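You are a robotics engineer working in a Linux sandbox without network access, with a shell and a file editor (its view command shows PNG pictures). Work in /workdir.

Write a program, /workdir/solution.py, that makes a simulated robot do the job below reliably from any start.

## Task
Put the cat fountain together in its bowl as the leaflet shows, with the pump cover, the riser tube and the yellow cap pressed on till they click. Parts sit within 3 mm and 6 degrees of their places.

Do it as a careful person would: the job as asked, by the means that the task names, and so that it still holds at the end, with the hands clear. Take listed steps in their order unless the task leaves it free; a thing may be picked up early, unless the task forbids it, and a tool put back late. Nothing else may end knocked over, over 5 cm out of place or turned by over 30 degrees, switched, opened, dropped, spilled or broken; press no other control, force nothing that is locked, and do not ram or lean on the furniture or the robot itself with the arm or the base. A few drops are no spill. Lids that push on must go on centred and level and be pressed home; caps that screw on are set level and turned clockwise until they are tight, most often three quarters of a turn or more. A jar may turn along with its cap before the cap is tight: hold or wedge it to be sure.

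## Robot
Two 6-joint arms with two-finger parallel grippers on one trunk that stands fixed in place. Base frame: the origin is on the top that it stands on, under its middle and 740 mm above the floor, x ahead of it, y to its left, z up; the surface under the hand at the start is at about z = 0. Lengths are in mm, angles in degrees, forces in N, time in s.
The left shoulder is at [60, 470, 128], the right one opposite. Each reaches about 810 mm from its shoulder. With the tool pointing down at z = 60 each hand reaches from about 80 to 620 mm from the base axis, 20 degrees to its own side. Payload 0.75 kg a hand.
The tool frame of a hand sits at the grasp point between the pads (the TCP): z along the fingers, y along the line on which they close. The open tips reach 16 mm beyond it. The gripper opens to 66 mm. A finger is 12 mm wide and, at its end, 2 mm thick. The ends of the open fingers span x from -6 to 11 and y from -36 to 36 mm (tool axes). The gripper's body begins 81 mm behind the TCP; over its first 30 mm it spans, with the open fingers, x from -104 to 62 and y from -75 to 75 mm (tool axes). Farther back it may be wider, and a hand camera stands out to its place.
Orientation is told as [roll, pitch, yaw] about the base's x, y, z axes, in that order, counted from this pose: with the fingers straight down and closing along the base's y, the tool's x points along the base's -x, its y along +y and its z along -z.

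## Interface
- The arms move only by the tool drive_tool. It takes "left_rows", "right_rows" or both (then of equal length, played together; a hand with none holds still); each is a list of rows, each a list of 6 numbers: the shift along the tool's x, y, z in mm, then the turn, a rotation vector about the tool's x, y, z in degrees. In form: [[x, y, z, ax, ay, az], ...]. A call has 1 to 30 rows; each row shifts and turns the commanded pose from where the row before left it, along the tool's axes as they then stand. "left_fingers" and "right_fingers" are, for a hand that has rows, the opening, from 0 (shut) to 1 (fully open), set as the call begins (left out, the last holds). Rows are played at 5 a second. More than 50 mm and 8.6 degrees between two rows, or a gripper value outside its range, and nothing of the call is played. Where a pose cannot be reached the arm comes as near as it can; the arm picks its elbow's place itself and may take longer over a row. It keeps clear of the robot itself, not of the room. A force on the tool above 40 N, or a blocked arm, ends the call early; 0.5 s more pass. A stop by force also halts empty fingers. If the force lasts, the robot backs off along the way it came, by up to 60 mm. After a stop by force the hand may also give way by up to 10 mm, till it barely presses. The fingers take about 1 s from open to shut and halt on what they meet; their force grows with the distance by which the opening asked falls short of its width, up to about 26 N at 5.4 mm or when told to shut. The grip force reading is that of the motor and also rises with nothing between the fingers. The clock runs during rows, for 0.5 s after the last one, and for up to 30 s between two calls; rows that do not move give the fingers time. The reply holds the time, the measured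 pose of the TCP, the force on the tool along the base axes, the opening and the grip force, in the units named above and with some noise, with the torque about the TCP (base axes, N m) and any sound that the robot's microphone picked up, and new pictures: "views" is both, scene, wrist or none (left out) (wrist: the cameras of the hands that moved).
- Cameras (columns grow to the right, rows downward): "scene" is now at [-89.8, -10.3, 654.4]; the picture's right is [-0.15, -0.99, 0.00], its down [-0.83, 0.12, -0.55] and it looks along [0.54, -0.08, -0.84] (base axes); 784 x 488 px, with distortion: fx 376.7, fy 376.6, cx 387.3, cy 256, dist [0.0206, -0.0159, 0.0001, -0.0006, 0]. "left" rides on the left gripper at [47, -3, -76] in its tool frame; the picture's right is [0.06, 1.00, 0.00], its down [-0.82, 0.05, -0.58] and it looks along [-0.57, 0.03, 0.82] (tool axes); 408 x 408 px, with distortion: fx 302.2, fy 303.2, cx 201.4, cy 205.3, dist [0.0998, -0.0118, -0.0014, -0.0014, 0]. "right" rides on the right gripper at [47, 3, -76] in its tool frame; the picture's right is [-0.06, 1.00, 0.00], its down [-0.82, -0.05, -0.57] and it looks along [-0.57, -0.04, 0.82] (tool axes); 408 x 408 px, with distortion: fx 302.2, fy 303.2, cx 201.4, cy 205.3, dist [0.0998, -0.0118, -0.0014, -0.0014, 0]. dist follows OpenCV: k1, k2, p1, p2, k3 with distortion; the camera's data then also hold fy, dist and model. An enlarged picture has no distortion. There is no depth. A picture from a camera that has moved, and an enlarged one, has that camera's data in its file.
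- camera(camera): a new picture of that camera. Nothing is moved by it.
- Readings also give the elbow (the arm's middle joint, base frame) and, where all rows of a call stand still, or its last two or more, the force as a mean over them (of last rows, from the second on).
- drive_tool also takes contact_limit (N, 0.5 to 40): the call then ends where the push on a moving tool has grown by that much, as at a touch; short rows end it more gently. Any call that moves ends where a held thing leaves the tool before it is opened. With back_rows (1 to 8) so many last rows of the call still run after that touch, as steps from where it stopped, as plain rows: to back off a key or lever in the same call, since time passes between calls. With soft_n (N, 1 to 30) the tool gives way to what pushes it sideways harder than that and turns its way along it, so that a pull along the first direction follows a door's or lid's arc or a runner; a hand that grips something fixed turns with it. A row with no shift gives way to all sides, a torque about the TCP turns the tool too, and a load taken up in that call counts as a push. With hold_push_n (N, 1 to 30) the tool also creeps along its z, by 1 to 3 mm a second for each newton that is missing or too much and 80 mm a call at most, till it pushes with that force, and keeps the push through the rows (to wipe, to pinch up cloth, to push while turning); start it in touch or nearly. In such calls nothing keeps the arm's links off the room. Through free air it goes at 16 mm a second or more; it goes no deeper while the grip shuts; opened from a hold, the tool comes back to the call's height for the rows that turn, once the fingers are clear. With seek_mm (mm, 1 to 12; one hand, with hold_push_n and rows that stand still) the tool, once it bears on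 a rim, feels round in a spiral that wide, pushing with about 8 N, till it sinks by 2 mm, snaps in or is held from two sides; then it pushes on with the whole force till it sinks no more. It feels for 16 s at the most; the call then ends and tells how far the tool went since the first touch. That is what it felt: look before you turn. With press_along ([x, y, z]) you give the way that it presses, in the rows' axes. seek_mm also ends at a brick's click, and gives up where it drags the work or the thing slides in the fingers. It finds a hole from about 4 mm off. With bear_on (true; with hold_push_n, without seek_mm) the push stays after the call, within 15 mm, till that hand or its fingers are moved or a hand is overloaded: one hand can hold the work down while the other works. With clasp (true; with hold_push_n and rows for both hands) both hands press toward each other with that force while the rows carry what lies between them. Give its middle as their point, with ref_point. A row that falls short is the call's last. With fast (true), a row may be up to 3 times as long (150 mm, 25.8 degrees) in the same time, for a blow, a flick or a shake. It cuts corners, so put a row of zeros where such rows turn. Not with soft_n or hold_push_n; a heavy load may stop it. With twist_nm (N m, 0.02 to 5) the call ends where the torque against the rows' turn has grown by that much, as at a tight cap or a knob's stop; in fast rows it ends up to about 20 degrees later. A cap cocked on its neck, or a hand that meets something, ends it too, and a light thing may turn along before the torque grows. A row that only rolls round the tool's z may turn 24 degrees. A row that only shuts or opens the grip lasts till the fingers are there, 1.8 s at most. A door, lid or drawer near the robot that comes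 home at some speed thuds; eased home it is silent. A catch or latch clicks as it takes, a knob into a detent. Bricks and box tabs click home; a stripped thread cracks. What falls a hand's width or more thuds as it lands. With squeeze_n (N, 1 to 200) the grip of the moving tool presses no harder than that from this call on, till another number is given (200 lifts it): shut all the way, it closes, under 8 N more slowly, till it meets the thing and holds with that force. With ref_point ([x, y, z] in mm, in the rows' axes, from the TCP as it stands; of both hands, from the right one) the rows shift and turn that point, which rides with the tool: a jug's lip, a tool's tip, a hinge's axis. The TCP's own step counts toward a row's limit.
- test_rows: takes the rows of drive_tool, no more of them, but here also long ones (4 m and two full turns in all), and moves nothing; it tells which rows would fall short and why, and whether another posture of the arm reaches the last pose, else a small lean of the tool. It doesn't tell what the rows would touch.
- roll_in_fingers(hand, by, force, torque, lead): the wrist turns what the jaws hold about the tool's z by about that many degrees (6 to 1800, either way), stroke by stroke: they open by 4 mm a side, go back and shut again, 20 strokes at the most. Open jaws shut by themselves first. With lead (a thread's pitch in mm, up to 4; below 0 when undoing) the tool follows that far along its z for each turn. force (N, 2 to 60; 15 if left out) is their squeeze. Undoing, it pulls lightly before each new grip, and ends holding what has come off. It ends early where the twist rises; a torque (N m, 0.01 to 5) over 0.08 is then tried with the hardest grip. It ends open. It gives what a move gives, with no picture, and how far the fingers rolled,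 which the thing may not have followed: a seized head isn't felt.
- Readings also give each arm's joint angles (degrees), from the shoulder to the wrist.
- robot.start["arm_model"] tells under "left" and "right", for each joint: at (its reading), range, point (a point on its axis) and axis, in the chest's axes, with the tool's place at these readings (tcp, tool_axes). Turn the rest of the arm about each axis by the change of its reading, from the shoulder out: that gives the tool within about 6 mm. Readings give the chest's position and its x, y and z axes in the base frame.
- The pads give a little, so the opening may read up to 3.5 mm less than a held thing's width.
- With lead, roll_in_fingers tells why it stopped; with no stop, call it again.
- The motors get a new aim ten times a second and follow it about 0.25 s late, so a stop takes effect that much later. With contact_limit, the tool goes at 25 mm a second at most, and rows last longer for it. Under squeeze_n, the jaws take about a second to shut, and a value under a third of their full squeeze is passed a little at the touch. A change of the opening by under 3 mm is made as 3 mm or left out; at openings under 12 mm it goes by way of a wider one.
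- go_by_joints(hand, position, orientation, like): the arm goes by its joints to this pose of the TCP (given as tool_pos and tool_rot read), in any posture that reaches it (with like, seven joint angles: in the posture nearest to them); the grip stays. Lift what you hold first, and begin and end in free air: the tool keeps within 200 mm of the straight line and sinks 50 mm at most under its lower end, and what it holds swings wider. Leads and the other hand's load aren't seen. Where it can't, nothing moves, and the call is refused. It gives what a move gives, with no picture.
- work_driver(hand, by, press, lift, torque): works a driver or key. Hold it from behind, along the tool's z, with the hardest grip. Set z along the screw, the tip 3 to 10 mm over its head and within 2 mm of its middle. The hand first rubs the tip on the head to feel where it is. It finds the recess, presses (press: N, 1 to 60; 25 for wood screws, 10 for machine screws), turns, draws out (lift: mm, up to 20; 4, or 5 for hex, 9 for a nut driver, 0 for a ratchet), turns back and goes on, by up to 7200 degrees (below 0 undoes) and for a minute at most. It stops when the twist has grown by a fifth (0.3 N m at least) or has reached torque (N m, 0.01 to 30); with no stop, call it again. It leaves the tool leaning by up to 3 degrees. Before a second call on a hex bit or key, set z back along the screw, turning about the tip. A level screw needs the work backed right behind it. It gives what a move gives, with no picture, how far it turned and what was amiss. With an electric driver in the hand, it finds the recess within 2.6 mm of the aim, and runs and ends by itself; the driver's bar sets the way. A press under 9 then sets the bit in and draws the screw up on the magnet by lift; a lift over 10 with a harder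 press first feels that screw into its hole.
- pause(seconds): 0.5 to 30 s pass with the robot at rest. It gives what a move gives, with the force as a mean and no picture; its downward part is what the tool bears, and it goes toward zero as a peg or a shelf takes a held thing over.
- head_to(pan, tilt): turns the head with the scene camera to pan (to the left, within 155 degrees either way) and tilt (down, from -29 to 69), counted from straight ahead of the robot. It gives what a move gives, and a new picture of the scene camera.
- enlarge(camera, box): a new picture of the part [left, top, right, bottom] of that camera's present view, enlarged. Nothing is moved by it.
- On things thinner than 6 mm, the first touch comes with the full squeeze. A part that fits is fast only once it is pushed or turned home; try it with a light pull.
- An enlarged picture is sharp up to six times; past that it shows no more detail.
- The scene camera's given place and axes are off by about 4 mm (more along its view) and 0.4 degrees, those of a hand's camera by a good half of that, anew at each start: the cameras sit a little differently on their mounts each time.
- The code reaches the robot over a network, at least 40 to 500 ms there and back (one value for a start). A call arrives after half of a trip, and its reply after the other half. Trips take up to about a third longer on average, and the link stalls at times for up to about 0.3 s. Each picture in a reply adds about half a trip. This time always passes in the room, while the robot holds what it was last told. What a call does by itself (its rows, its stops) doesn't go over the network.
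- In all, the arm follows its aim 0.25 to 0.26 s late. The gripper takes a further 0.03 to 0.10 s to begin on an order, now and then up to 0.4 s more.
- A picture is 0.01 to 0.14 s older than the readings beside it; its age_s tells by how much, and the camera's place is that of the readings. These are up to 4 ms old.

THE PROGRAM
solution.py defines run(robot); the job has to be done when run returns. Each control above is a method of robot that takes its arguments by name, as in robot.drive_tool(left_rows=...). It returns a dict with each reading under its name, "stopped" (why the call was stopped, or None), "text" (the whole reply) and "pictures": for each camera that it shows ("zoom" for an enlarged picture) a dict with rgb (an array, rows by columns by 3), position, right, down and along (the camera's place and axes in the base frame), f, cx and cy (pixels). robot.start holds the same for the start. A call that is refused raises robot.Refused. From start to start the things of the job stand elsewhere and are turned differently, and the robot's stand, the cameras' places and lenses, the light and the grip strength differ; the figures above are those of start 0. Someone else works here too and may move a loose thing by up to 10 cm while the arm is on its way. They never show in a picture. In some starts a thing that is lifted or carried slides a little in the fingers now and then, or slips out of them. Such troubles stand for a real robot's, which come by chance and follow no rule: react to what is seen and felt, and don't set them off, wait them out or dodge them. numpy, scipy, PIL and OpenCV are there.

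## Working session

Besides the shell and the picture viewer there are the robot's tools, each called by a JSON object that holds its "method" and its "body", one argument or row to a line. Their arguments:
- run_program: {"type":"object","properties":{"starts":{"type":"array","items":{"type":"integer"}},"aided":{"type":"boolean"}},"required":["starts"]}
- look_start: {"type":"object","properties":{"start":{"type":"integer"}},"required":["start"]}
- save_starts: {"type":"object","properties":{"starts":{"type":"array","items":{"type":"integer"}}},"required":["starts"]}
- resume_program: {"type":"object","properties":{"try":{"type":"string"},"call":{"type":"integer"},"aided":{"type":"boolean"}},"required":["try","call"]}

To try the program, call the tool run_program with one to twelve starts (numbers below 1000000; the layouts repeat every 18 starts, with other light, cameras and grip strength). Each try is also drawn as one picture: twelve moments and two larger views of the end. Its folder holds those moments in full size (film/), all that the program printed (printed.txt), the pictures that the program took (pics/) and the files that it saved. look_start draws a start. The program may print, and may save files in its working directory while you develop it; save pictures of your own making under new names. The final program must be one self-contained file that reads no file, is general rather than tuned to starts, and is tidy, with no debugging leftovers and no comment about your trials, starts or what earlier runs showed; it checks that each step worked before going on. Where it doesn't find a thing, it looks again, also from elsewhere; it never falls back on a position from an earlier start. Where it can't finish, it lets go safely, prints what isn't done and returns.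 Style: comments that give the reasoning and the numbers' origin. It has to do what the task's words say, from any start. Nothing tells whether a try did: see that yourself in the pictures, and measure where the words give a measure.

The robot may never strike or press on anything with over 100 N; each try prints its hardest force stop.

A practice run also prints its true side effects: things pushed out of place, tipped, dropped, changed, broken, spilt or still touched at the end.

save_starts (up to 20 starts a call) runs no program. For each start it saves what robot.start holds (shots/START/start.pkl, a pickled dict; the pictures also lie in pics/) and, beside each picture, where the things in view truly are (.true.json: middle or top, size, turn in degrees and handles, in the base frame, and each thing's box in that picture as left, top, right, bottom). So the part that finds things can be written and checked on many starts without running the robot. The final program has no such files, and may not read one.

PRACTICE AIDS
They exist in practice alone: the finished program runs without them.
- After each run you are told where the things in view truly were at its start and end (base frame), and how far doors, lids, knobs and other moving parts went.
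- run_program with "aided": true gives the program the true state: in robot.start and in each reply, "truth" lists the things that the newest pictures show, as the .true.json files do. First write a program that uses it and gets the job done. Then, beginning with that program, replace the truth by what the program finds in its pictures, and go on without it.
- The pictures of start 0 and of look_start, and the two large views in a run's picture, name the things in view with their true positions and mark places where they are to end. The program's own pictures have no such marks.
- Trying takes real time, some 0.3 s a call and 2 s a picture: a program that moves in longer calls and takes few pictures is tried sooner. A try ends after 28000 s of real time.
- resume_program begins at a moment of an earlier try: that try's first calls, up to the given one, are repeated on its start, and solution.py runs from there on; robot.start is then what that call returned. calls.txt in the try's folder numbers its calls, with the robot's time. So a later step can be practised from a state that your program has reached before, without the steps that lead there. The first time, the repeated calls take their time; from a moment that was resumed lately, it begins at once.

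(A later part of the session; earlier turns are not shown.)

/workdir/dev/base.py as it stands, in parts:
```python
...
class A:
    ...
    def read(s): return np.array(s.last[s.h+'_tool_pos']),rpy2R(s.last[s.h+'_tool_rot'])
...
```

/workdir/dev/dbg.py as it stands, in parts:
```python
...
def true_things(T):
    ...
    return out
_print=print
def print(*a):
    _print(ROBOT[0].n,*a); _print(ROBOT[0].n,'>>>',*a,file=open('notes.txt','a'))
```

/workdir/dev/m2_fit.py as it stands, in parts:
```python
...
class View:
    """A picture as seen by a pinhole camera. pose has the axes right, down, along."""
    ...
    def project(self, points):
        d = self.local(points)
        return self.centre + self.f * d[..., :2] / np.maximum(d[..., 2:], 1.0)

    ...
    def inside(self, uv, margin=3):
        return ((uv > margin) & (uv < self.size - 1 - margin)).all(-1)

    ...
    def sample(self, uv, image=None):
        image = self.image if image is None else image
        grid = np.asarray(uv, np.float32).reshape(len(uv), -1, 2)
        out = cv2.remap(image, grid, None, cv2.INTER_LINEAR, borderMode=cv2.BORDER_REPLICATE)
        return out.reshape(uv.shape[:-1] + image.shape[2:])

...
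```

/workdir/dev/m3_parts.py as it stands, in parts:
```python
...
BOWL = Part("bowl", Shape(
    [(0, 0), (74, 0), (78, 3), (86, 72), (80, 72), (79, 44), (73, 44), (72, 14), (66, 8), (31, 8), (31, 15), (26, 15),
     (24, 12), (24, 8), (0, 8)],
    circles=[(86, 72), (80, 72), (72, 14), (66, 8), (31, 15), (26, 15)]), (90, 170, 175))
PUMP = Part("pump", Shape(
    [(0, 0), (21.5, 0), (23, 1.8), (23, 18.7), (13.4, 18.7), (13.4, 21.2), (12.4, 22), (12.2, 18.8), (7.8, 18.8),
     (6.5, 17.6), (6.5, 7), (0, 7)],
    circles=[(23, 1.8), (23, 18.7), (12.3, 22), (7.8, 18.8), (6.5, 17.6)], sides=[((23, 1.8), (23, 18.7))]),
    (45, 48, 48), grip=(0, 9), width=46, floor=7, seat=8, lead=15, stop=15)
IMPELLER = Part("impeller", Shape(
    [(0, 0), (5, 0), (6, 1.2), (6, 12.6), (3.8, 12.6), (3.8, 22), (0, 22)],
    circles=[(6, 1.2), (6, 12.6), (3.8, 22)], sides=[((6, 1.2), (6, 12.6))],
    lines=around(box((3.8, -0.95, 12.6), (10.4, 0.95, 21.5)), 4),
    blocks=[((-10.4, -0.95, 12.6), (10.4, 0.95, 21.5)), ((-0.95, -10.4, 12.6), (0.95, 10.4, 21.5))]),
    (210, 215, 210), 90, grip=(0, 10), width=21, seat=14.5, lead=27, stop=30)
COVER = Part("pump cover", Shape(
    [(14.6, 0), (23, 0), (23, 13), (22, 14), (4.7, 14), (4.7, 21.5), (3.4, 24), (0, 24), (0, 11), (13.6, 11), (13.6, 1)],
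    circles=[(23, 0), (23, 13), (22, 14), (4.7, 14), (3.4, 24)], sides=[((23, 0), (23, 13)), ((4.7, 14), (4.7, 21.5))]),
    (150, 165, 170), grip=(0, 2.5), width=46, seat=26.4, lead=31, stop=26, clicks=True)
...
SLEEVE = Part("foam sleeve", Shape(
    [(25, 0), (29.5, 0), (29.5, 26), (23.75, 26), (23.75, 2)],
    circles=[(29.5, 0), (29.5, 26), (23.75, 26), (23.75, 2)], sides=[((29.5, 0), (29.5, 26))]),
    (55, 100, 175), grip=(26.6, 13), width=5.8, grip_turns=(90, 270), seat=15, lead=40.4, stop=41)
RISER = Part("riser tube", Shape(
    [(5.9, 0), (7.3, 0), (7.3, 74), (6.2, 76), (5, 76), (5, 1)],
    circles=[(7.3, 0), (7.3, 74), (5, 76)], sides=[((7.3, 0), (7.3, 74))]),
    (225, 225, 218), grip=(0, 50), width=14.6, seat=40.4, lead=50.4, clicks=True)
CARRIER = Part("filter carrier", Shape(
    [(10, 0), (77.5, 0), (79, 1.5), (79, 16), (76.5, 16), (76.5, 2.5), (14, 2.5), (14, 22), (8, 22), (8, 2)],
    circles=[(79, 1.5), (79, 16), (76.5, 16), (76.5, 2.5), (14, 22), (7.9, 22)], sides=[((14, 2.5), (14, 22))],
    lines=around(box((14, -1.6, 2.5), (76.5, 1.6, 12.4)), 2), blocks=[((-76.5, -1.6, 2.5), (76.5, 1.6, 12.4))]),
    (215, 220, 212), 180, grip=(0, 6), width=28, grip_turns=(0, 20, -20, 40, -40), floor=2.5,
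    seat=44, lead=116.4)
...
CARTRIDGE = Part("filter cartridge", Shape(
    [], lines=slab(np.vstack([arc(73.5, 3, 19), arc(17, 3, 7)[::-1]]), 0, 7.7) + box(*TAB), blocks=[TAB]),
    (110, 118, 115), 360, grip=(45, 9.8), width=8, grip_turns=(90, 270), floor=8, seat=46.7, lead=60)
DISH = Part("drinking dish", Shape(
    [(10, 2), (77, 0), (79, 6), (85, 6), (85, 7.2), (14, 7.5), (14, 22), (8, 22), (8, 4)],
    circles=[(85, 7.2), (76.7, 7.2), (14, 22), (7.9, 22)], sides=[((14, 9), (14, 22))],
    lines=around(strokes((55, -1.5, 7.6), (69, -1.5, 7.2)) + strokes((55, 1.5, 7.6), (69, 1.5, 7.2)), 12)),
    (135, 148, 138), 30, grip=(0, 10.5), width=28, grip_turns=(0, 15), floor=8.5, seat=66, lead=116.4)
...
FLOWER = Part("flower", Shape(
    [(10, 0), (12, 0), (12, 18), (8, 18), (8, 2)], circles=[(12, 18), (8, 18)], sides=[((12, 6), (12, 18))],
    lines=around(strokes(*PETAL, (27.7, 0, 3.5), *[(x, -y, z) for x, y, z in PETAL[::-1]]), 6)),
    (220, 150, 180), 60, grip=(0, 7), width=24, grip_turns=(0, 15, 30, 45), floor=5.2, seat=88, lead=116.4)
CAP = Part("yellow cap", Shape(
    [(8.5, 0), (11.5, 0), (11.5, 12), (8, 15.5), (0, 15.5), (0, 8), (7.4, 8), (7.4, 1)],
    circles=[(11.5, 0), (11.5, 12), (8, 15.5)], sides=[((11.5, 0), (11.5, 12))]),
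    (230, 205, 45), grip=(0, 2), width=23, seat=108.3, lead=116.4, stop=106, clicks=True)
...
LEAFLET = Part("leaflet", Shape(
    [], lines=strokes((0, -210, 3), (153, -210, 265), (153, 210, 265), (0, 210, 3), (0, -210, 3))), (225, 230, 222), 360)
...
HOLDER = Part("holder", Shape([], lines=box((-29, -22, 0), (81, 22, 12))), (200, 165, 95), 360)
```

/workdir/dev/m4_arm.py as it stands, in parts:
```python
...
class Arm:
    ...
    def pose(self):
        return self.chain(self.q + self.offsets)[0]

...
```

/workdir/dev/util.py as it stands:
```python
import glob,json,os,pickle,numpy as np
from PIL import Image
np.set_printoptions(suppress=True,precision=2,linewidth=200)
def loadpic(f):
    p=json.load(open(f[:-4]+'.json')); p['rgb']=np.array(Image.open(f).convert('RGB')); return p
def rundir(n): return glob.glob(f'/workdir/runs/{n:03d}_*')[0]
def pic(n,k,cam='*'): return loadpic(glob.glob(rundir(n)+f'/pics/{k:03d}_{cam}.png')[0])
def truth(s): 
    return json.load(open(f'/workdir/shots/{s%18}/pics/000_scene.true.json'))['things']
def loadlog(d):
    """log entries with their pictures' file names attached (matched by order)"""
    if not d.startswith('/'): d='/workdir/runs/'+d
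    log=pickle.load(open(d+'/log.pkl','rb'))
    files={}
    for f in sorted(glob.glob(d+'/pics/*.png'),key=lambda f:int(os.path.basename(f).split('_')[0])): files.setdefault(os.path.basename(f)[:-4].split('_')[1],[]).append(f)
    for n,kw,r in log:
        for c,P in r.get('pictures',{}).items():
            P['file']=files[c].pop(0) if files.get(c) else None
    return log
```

```bash
cd /workdir/dev; cat > c1.py <<'EOF'
from lib import *
exec(open('dbg.py').read().replace('_print=print','_print=print\n#').split('_print=print')[0])
spots={BOWL:[(0,0,8),(45,0,8),(83,0,72),(-83,0,72),(0,83,72),(0,-83,72)],PUMP:[(18,0,18),(-18,0,18),(0,18,18),(0,-18,18)],IMPELLER:[(0,0,22)],COVER:[(14,0,14),(-14,0,14),(0,14,14),(0,-14,14)],SLEEVE:[(26.6,0,26),(-26.6,0,26),(0,26.6,26),(0,-26.6,26)],RISER:[(0,0,40),(0,0,50),(0,0,60)],CARRIER:[(20,45,2),(20,-45,2),(-20,45,2),(-20,-45,2)],CARTRIDGE:[(25,45,8),(25,-45,8),(62,0,8)],DISH:[(40,0,7),(-40,0,7),(0,40,7),(0,-40,7)],FLOWER:[(20,0,4),(-20,0,4),(10,17,4),(-10,17,4),(10,-17,4),(-10,-17,4)],CAP:[(0,0,15)],HOLDER:[(25,0,12),(25,12,12),(25,-12,12)],LEAFLET:[(10,y,20) for y in range(-180,180,40)]}
C={p:[] for p in spots}; W=[]
for s in range(36):
    v=View(loadpic(f'/workdir/shots/{s}/pics/000_scene.png')); T=true_things(json.load(open(f'/workdir/shots/{s}/pics/000_scene.true.json'))['things'])
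    g=np.stack(np.meshgrid(np.arange(50,400,5.),np.arange(-350,350,5.),[0.],indexing='ij'),-1).reshape(-1,3); uv=v.project(g); wood=np.median(v.sample(uv[v.inside(uv)]),0); W.append(wood)
    for t in T:
        uv=v.project(t.pose(spots[t.part])); C[t.part].append(np.log(np.median(v.sample(uv),0)/wood))
print(np.array(W).min(0),np.array(W).max(0)); W=np.log(W); print((W[:,0]-W[:,1]).std(),(W[:,2]-W[:,1]).std(),(W[:,0]-W[:,1]).mean(),(W[:,2]-W[:,1]).mean())
for p,c in C.items():
    c=np.array(c); f=np.c_[c.mean(1),c[:,0]-c[:,1],c[:,2]-c[:,1]]
    print('%-18s'%p.name,np.exp(np.median(c,0)),np.median(f,0),np.percentile(f,10,axis=0),np.percentile(f,90,axis=0))
EOF
python3 c1.py
```

```text
[170.15 147.41  94.13] [218.17 202.4  158.76]
0.030134318 0.055371154 0.13069741 -0.31738055
bowl               [0.5  0.85 1.17] [-0.25 -0.53  0.3 ] [-0.33 -0.65  0.25] [-0.15 -0.46  0.36]
pump               [0.27 0.3  0.38] [-1.17 -0.11  0.23] [-1.33 -0.14  0.15] [-0.97 -0.02  0.3 ]
impeller           [0.97 1.05 1.3 ] [ 0.09 -0.1   0.24] [-0.07 -0.13  0.13] [ 0.32 -0.04  0.3 ]
pump cover         [0.76 0.88 1.19] [-0.08 -0.15  0.32] [-0.15 -0.19  0.27] [ 0.06 -0.13  0.37]
foam sleeve        [0.42 0.61 1.13] [-0.41 -0.38  0.65] [-0.6  -0.49  0.47] [-0.28 -0.22  0.8 ]
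riser tube         [1.11 1.22 1.59] [ 0.25 -0.1   0.27] [ 0.16 -0.12  0.19] [ 0.32 -0.07  0.31]
filter carrier     [1.06 1.22 1.65] [ 0.25 -0.13  0.31] [ 0.21 -0.16  0.24] [ 0.32 -0.12  0.34]
filter cartridge   [0.59 0.68 0.91] [-0.33 -0.14  0.3 ] [-0.5  -0.17  0.24] [-0.26 -0.11  0.34]
drinking dish      [0.62 0.74 0.97] [-0.27 -0.18  0.26] [-0.34 -0.21  0.21] [-0.19 -0.16  0.29]
flower             [0.99 0.8  1.2 ] [-0.05  0.24  0.42] [-0.25  0.16  0.23] [0.11 0.31 0.49]
yellow cap         [1.13 1.16 0.41] [-0.18 -0.02 -1.07] [-0.33 -0.04 -1.31] [-0.12 -0.   -0.69]
holder             [1.01 0.97 0.85] [-0.06  0.05 -0.13] [-0.12  0.03 -0.16] [-0.01  0.07 -0.1 ]
leaflet            [0.98 1.09 1.41] [ 0.14 -0.12  0.27] [-0.03 -0.13  0.22] [ 0.24 -0.09  0.31]
```

```bash
cd /workdir/dev; ls; wc -l m*.py; cat m0_geom.py m2_fit.py
```

```text
base.py
c1.py
dbg.py
e1.py
e10.py
e11.py
e2.py
e3.py
e4.py
e5.py
e6.py
e7.py
e8.py
e9.py
g1.py
g2.py
g3.pkl
g3.py
g3b.pkl
g4.py
g5.py
geo.py
k1.pkl
k1.py
k2.py
k3.py
k4.py
k5.py
k6.py
k7.py
k8.py
k9.py
last.py
lib.py
log.py
m0_geom.py
m2_fit.py
m3_parts.py
m4_arm.py
m5_cal.py
m6_plan.py
m8_job.py
mk.sh
pickfits.py
sheet.py
t.py
tplan.py
util.py
vis.py
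   97 m0_geom.py
  269 m2_fit.py
  123 m3_parts.py
  284 m4_arm.py
   75 m5_cal.py
  187 m6_plan.py
  163 m8_job.py
 1198 total
import copy

import cv2
import numpy as np
from scipy.optimize import least_squares
from scipy.spatial.transform import Rotation

# ----------------------------------------------------------------------------
# Poses (mm and degrees throughout)
# ----------------------------------------------------------------------------

UP = np.array([0.0, 0.0, 1.0])
TOOL_DOWN = np.diag([-1.0, 1.0, -1.0])      # the tool's axes at roll = pitch = yaw = 0


def turn(vector):
    """Rotation matrix of a rotation vector."""
    return cv2.Rodrigues(np.radians(np.asarray(vector, float)))[0]


def turn_of(matrix):
    """Rotation vector of a rotation matrix."""
    return np.degrees(Rotation.from_matrix(matrix).as_rotvec())


def yawed(angle):
    return turn([0, 0, angle])


def pitched(angle):
    return turn([0, angle, 0])


def norm(v):
    return float(np.linalg.norm(v))


def unit(v):
    return v / np.maximum(np.linalg.norm(v, axis=-1, keepdims=True), 1e-9)


def heading(v):
    return float(np.degrees(np.arctan2(v[1], v[0])))


def wrap(angle, period=360.0):
    return (angle + period / 2) % period - period / 2


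def swing(a, b):
    """The smallest rotation that takes the unit vector a to b."""
    axis = np.cross(a, b)
    return turn(unit(axis) * np.degrees(np.arctan2(norm(axis), a @ b)))


class Pose:
    """A place p with axes R (columns)."""

    def __init__(self, p=(0, 0, 0), R=None):
        self.p = np.array(p, float)
        self.R = np.eye(3) if R is None else np.array(R, float)

    def __matmul__(self, other):
        return Pose(self.p + self.R @ other.p, self.R @ other.R)

    def __call__(self, points):
        return self.p + np.asarray(points, float) @ self.R.T

    def inv(self):
        return Pose(-self.R.T @ self.p, self.R.T)

    def shifted(self, by):
        return Pose(self.p + by, self.R)

    def raised(self, by):
        return self.shifted(UP * by)

    def nudged(self, step):
        """Shifted by step[:3] and turned about its own place by step[3:], in outer axes."""
        return Pose(self.p + step[:3], turn(step[3:]) @ self.R)

    def minus(self, other):
        """The step by which other is nudged to self."""
        return np.r_[self.p - other.p, turn_of(self.R @ other.R.T)]

    def upright(self):
        return Pose(self.p, swing(self.R[:, 2], UP) @ self.R)

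    @property
    def tilt(self):
        return float(np.degrees(np.arccos(np.clip(self.R[2, 2], -1, 1))))

    @property
    def yaw(self):
        return heading(self.upright().R[:, 0])


# ----------------------------------------------------------------------------
# Fitting a part's edges to a picture
# ----------------------------------------------------------------------------

def camera_pose(picture):
    u, _, vt = np.linalg.svd(np.column_stack([picture["right"], picture["down"], picture["along"]]))
    return Pose(picture["position"], u @ vt)


class View:
    """A picture as seen by a pinhole camera. pose has the axes right, down, along."""

    def __init__(self, picture):
        rgb = np.ascontiguousarray(picture["rgb"])
        self.f = float(picture["f"])
        self.centre = np.array([picture["cx"], picture["cy"]], float)
        self.size = np.array(rgb.shape[1::-1])
        self.hidden = np.zeros(rgb.shape[:2], np.uint8)     # pixels that tell nothing
        if picture.get("dist") is not None:
            lens = np.array([[self.f, 0, self.centre[0]], [0, picture["fy"], self.centre[1]], [0, 0, 1]])
            plain = lens.copy()
            plain[1, 1] = self.f
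            u, v = cv2.initUndistortRectifyMap(lens, np.array(picture["dist"], float), None, plain,
                                               tuple(map(int, self.size)), cv2.CV_32FC1)
            rgb = cv2.remap(rgb, u, v, cv2.INTER_CUBIC, borderMode=cv2.BORDER_REPLICATE)
            self.hidden[~self.inside(np.dstack([u, v]), 1)] = 1
        self.pose = camera_pose(picture)
        self.rgb = rgb
        self.image = cv2.GaussianBlur(rgb.astype(np.float32), (0, 0), 0.7)
        self._edge_maps = {}

    def local(self, points):
        return (np.asarray(points) - self.pose.p) @ self.pose.R

    def project(self, points):
        d = self.local(points)
        return self.centre + self.f * d[..., :2] / np.maximum(d[..., 2:], 1.0)

    def scale(self, point):
        """Pixels a millimetre at this point."""
        return self.f / max(self.local(point)[2], 1.0)

    def ray(self, uv):
        uv = np.asarray(uv, float)
        return np.concatenate([(uv - self.centre) / self.f, np.ones(uv.shape[:-1] + (1,))], -1) @ self.pose.R.T

    def on_level(self, uv, z):
        d = self.ray(uv)
        return self.pose.p + d * ((z - self.pose.p[2]) / d[..., 2:])

    def inside(self, uv, margin=3):
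        return ((uv > margin) & (uv < self.size - 1 - margin)).all(-1)

    def open_at(self, uv):
        ij = np.clip(np.round(uv).astype(int), 0, self.size - 1)
        return self.inside(uv) & (self.hidden[ij[..., 1], ij[..., 0]] == 0)

    def sample(self, uv, image=None):
        image = self.image if image is None else image
        grid = np.asarray(uv, np.float32).reshape(len(uv), -1, 2)
        out = cv2.remap(image, grid, None, cv2.INTER_LINEAR, borderMode=cv2.BORDER_REPLICATE)
        return out.reshape(uv.shape[:-1] + image.shape[2:])

    def hide(self, points, margin):
        """Marks the outline of these points, grown by margin pixels, as hidden."""
        hull = cv2.convexHull(np.clip(self.project(points), -9000, 9000).round().astype(np.int32))
        cv2.fillConvexPoly(self.hidden, hull, 1)
        cv2.polylines(self.hidden, [hull], True, 1, max(1, int(2 * margin)))

    def edge_maps(self, shrink):
        """For 8 directions, how much each pixel of the shrunk picture looks like an edge across it."""
        if shrink not in self._edge_maps:
            image = cv2.GaussianBlur(self.image, (0, 0), 0.3 + 0.3 * shrink)
            gain = 12.0 / np.sqrt(cv2.blur(image.mean(2), (5, 5)) + 25.0)
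            gx, gy = (cv2.Sobel(image, cv2.CV_32F, *d) * (gain[..., None] / 8) for d in ((1, 0), (0, 1)))
            xx, xy, yy = (gx * gx).sum(2), (gx * gy).sum(2), (gy * gy).sum(2)
            maps = []
            for a in np.arange(8) * np.pi / 8:
                across = np.maximum(np.cos(a) ** 2 * xx + np.sin(2 * a) * xy + np.sin(a) ** 2 * yy, 0)
                along = np.maximum(xx + yy - across, 0)
                strength = np.maximum(np.sqrt(across) - 1.5 * np.sqrt(along), 0)
                strength = strength / (strength + 5.0)
                # Less its surroundings, so that soft shadows count for little.
                strength -= 0.7 * cv2.GaussianBlur(strength, (0, 0), 2.0 + shrink)
                strength[self.hidden > 0] = 0.03
                strength = cv2.dilate(strength, np.ones((shrink + 1, shrink + 1), np.uint8))
                maps.append(strength[::shrink, ::shrink])
            self._edge_maps[shrink] = np.array(maps)
        return self._edge_maps[shrink]

    def edges_near(self, uv, normal, reach):
        """Along each normal, the offset and strength of the likeliest edge within reach pixels."""
        offsets = np.arange(-reach - 1.5, reach + 1.51, 0.5)
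        tangent = normal[:, ::-1] * [1, -1]
        grid = (uv[:, None, None] + offsets[None, :, None, None] * normal[:, None, None]
                + np.arange(-2.0, 2.1)[None, None, :, None] * tangent[:, None, None])
        profile = self.sample(grid).mean(2)
        gain = 12.0 / np.sqrt(profile.mean((1, 2)) + 25.0)
        slope = np.linalg.norm(profile[:, 4:] - profile[:, :-4], axis=2) * gain[:, None]
        offsets = offsets[2:-2]
        mid = slope[:, 1:-1]
        peak = (mid >= slope[:, :-2]) & (mid > slope[:, 2:])
        merit = peak * np.sqrt(mid) * np.exp(-(offsets[1:-1] / reach) ** 2)
        k, i = merit.argmax(1) + 1, np.arange(len(uv))
        a, b, c = slope[i, k - 1], slope[i, k], slope[i, k + 1]
        found = merit.max(1) > 0
        return (offsets[k] + np.clip(0.25 * (a - c) / np.minimum(a - 2 * b + c, -1e-6), -0.3, 0.3)) * found, b * found


class Shape:
    """A part, with its origin under its middle.

    profile: its outline (radius, height), which is turned about z; circles: the corners that show as
    edges; sides: pairs of corners between which its outline shows; lines: other edges, each as two
    ends and the normals of the faces that meet there; blocks: boxes (low, high) that also hide things.
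    """
    CELLS = 4       # cells a millimetre in the map of the profile
    STEPS = np.r_[np.arange(0.5, 12, 0.5), np.arange(12, 200, 1.5)]

    def __init__(self, profile, circles=(), sides=(), lines=(), blocks=()):
        self.circles, self.sides, self.blocks = circles, sides, blocks
        self.stretch, self.shift = np.ones(3), np.zeros(3)
        self.lines = [np.array(line, float) for line in lines]
        rings = [yawed(a) @ [r, 0, z] for r, z in profile for a in range(0, 360, 15 if r > 40 else 30)]
        self.corners = np.array(rings + [end for line in self.lines for end in line[:2]])
        self.radius, self.height = np.hypot(*self.corners.T[:2]).max(), self.corners[:, 2].max()
        self.middle = (self.corners.min(0) + self.corners.max(0)) / 2
        solid = np.zeros((int(self.height + 4) * self.CELLS, int(self.radius + 3) * self.CELLS), np.uint8)
        if profile:
            cv2.fillPoly(solid, [np.round(np.add(profile, [0, 1]) * self.CELLS * 16).astype(np.int32)], 1, shift=4)
        self.solid = cv2.erode(solid, np.ones((3, 3), np.uint8))

    def squashed(self, share, x):
        """The shape pressed toward x, to this share of its width."""
        shape = copy.copy(self)
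        shape.stretch, shape.shift = np.array([share, 1.0, 1.0]), np.array([x * (1 - share), 0, 0])
        return shape

    def hides(self, points, eye):
        """Which points (in the part's frame) the part hides from eye."""
        way = unit(eye - points)
        path = points[:, None] + way[:, None] * self.STEPS[None, :, None]
        r = (np.hypot(path[..., 0], path[..., 1]) * self.CELLS + 0.5).astype(int)
        z = ((path[..., 2] + 1) * self.CELLS + 0.5).astype(int)
        hit = self.solid[np.clip(z, 0, len(self.solid) - 1), np.minimum(r, self.solid.shape[1] - 1)].any(1)
        for low, high in self.blocks:
            hit |= ((path > np.add(low, 0.3)) & (path < np.subtract(high, 0.3))).all(2).any(1)
        return hit

    def edge_points(self, eye, spacing):
        """Points on the edges that face eye, about spacing mm apart, with the edges' directions."""
        points, ways, eye = [np.zeros((0, 3))], [np.zeros((0, 3))], (eye - self.shift) / self.stretch

        def add_line(a, b):
            n = int(np.clip(norm(b - a) / spacing, 2, 60))
            points.append(a + (b - a) * ((np.arange(n) + 0.5) / n)[:, None])
            ways.append(np.tile(unit(b - a), (n, 1)))

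        for r, z in self.circles:
            a = np.linspace(0, 2 * np.pi, int(np.clip(2 * np.pi * r / spacing, 16, 150)), endpoint=False)
            points.append(np.column_stack([r * np.cos(a), r * np.sin(a), np.full(len(a), z)]))
            ways.append(np.column_stack([-np.sin(a), np.cos(a), 0 * a]))
        for (r0, z0), (r1, z1) in self.sides:
            # The outline runs where the line of sight grazes the cone.
            c = (r0 + (r1 - r0) * (eye[2] - z0) / (z1 - z0)) / max(np.hypot(eye[0], eye[1]), 1e-6)
            if abs(c) < 0.95:
                for a in np.arctan2(eye[1], eye[0]) + np.arccos(c) * np.array([-1, 1]):
                    add_line(np.array([r0 * np.cos(a), r0 * np.sin(a), z0]), np.array([r1 * np.cos(a), r1 * np.sin(a), z1]))
        for line in self.lines:
            if (line[2:] @ unit(eye - line[0]) > 0.05).any():
                add_line(line[0], line[1])
        points, ways = np.concatenate(points), np.concatenate(ways)
        seen = ~self.hides(points, eye)
        return points[seen] * self.stretch + self.shift, ways[seen] * self.stretch


def visible_edges(view, shape, pose, others=(), pixels=5.0):
    """The edge points of the part at pose that view can see past the other (shape, pose) pairs."""
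    points, ways = shape.edge_points(pose.inv()(view.pose.p), pixels / view.scale(pose.p))
    seen = view.open_at(view.project(pose(points)))
    points, ways = points[seen], ways[seen]
    for other, place in others:
        into = place.inv()
        seen = ~other.hides(into(pose(points)), into(view.pose.p))
        points, ways = points[seen], ways[seen]
    return points, ways


def drawn(view, pose, points, ways):
    """Where the edge points lie in the picture, and the edges' normals there."""
    uv = view.project(pose(points))
    return uv, unit(view.project(pose(points + 0.1 * ways)) - uv)[:, ::-1] * [1, -1]


class Fit:
    """A fitted pose. share: the part of its edge points that lie on an edge of the picture."""

    def __init__(self, pose, share=0.0, count=0, spread=None):
        self.pose, self.share, self.count = pose, share, count
        self.spread = np.eye(6) * 1e4 if spread is None else spread      # covariance of the pose


def refine(view, shape, pose, prior, spread, others=(), reaches=(5, 4, 3, 2, 2, 1.5)):
    """Pulls the part's edges onto the picture's, held by the prior pose with its covariance."""
    stiffness = np.linalg.inv(spread)
    for k, reach in enumerate(reaches):
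        if k % 3 == 0:
            points, ways = visible_edges(view, shape, pose, others)
            if len(points) < 12:
                return Fit(pose)
        uv, normal = drawn(view, pose, points, ways)
        offset, strength = view.edges_near(uv, normal, reach)
        found = uv + normal * offset[:, None]
        trust = np.clip((strength - 3.0) / 12.0, 0, 1)
        for _ in range(3):
            at = pose(points)
            d, uv = view.local(at), view.project(at)
            miss = ((found - uv) * normal).sum(1)
            pull = np.column_stack([normal * view.f, -(normal * (uv - view.centre)).sum(1)]) / d[:, 2:] @ view.pose.R.T
            slopes = np.hstack([pull, np.radians(np.cross(at - pose.p, pull))])
            # Neighbouring points err alike, so each counts as if good to 0.7 px only.
            weight = trust / (1 + (miss / max(0.4, reach / 4)) ** 2) / 0.7 ** 2
            info = slopes.T @ (slopes * weight[:, None]) + stiffness
            pose = pose.nudged(np.linalg.solve(info, slopes.T @ (weight * miss) + stiffness @ prior.minus(pose)))
    on_edge = np.clip((strength - 3.0) / 5.0, 0, 1) * np.exp(-(miss / 0.8) ** 2)
    return Fit(pose, float(on_edge.mean()), len(points), np.linalg.inv(info))


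def best_shifts(view, shape, pose, span, others=(), keep=2):
    """Slides the part's edges over the picture by up to span mm: the best (merit, shift in pixels)."""
    points, ways = visible_edges(view, shape, pose, others, pixels=7.0)
    if len(points) < 10:
        return []
    span = span * view.scale(pose.p)
    shrink = 2 if span < 60 else 3
    maps, n = view.edge_maps(shrink), int(span / shrink) + 1
    maps = np.pad(maps, ((0, 0), (n, n + 1), (n, n + 1)), constant_values=0.03)
    uv, normal = drawn(view, pose, points, ways)
    ways = np.round(np.arctan2(normal[:, 1], normal[:, 0]) * 8 / np.pi).astype(int) % 8
    total = np.zeros((2 * n + 1, 2 * n + 1), np.float32)
    for (u, v), way in zip(np.round(uv / shrink).astype(int), ways):
        total += maps[way, v:v + 2 * n + 1, u:u + 2 * n + 1]
    peaks = np.argwhere(total == cv2.dilate(total, np.ones((5, 5), np.uint8)))
    peaks = peaks[np.argsort(-total[tuple(peaks.T)])[:keep]]
    return [(total[v, u] / len(uv), (np.array([u, v]) - n) * shrink) for v, u in peaks]


def locate(view, shape, guesses, span, spread, others=(), level=True, tries=4):
    """The best fit within span mm of any of the guessed poses.

    With level the part keeps the guess's height while it is slid, else its distance from the camera.
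    """
    starts = []
    for guess in guesses:
        middle = guess(shape.middle)
        for merit, shift in best_shifts(view, shape, guess, span, others):
            uv = view.project(middle) + shift
            to = view.on_level(uv, middle[2]) if level else view.pose.p + view.ray(uv) * view.local(middle)[2]
            starts.append((merit, guess.shifted(to - middle)))
    starts.sort(key=lambda start: -start[0])
    fits = [refine(view, shape, start, start, spread, others) for _, start in starts[:tries]]
    return max(fits, key=lambda fit: fit.share * min(fit.count, 60), default=Fit(guesses[0]))


def spread_of(across, up, tilt, yaw):
    """A pose's covariance from its standard deviations."""
    return np.diag(np.array([across, across, up, tilt, tilt, yaw], float) ** 2)
```

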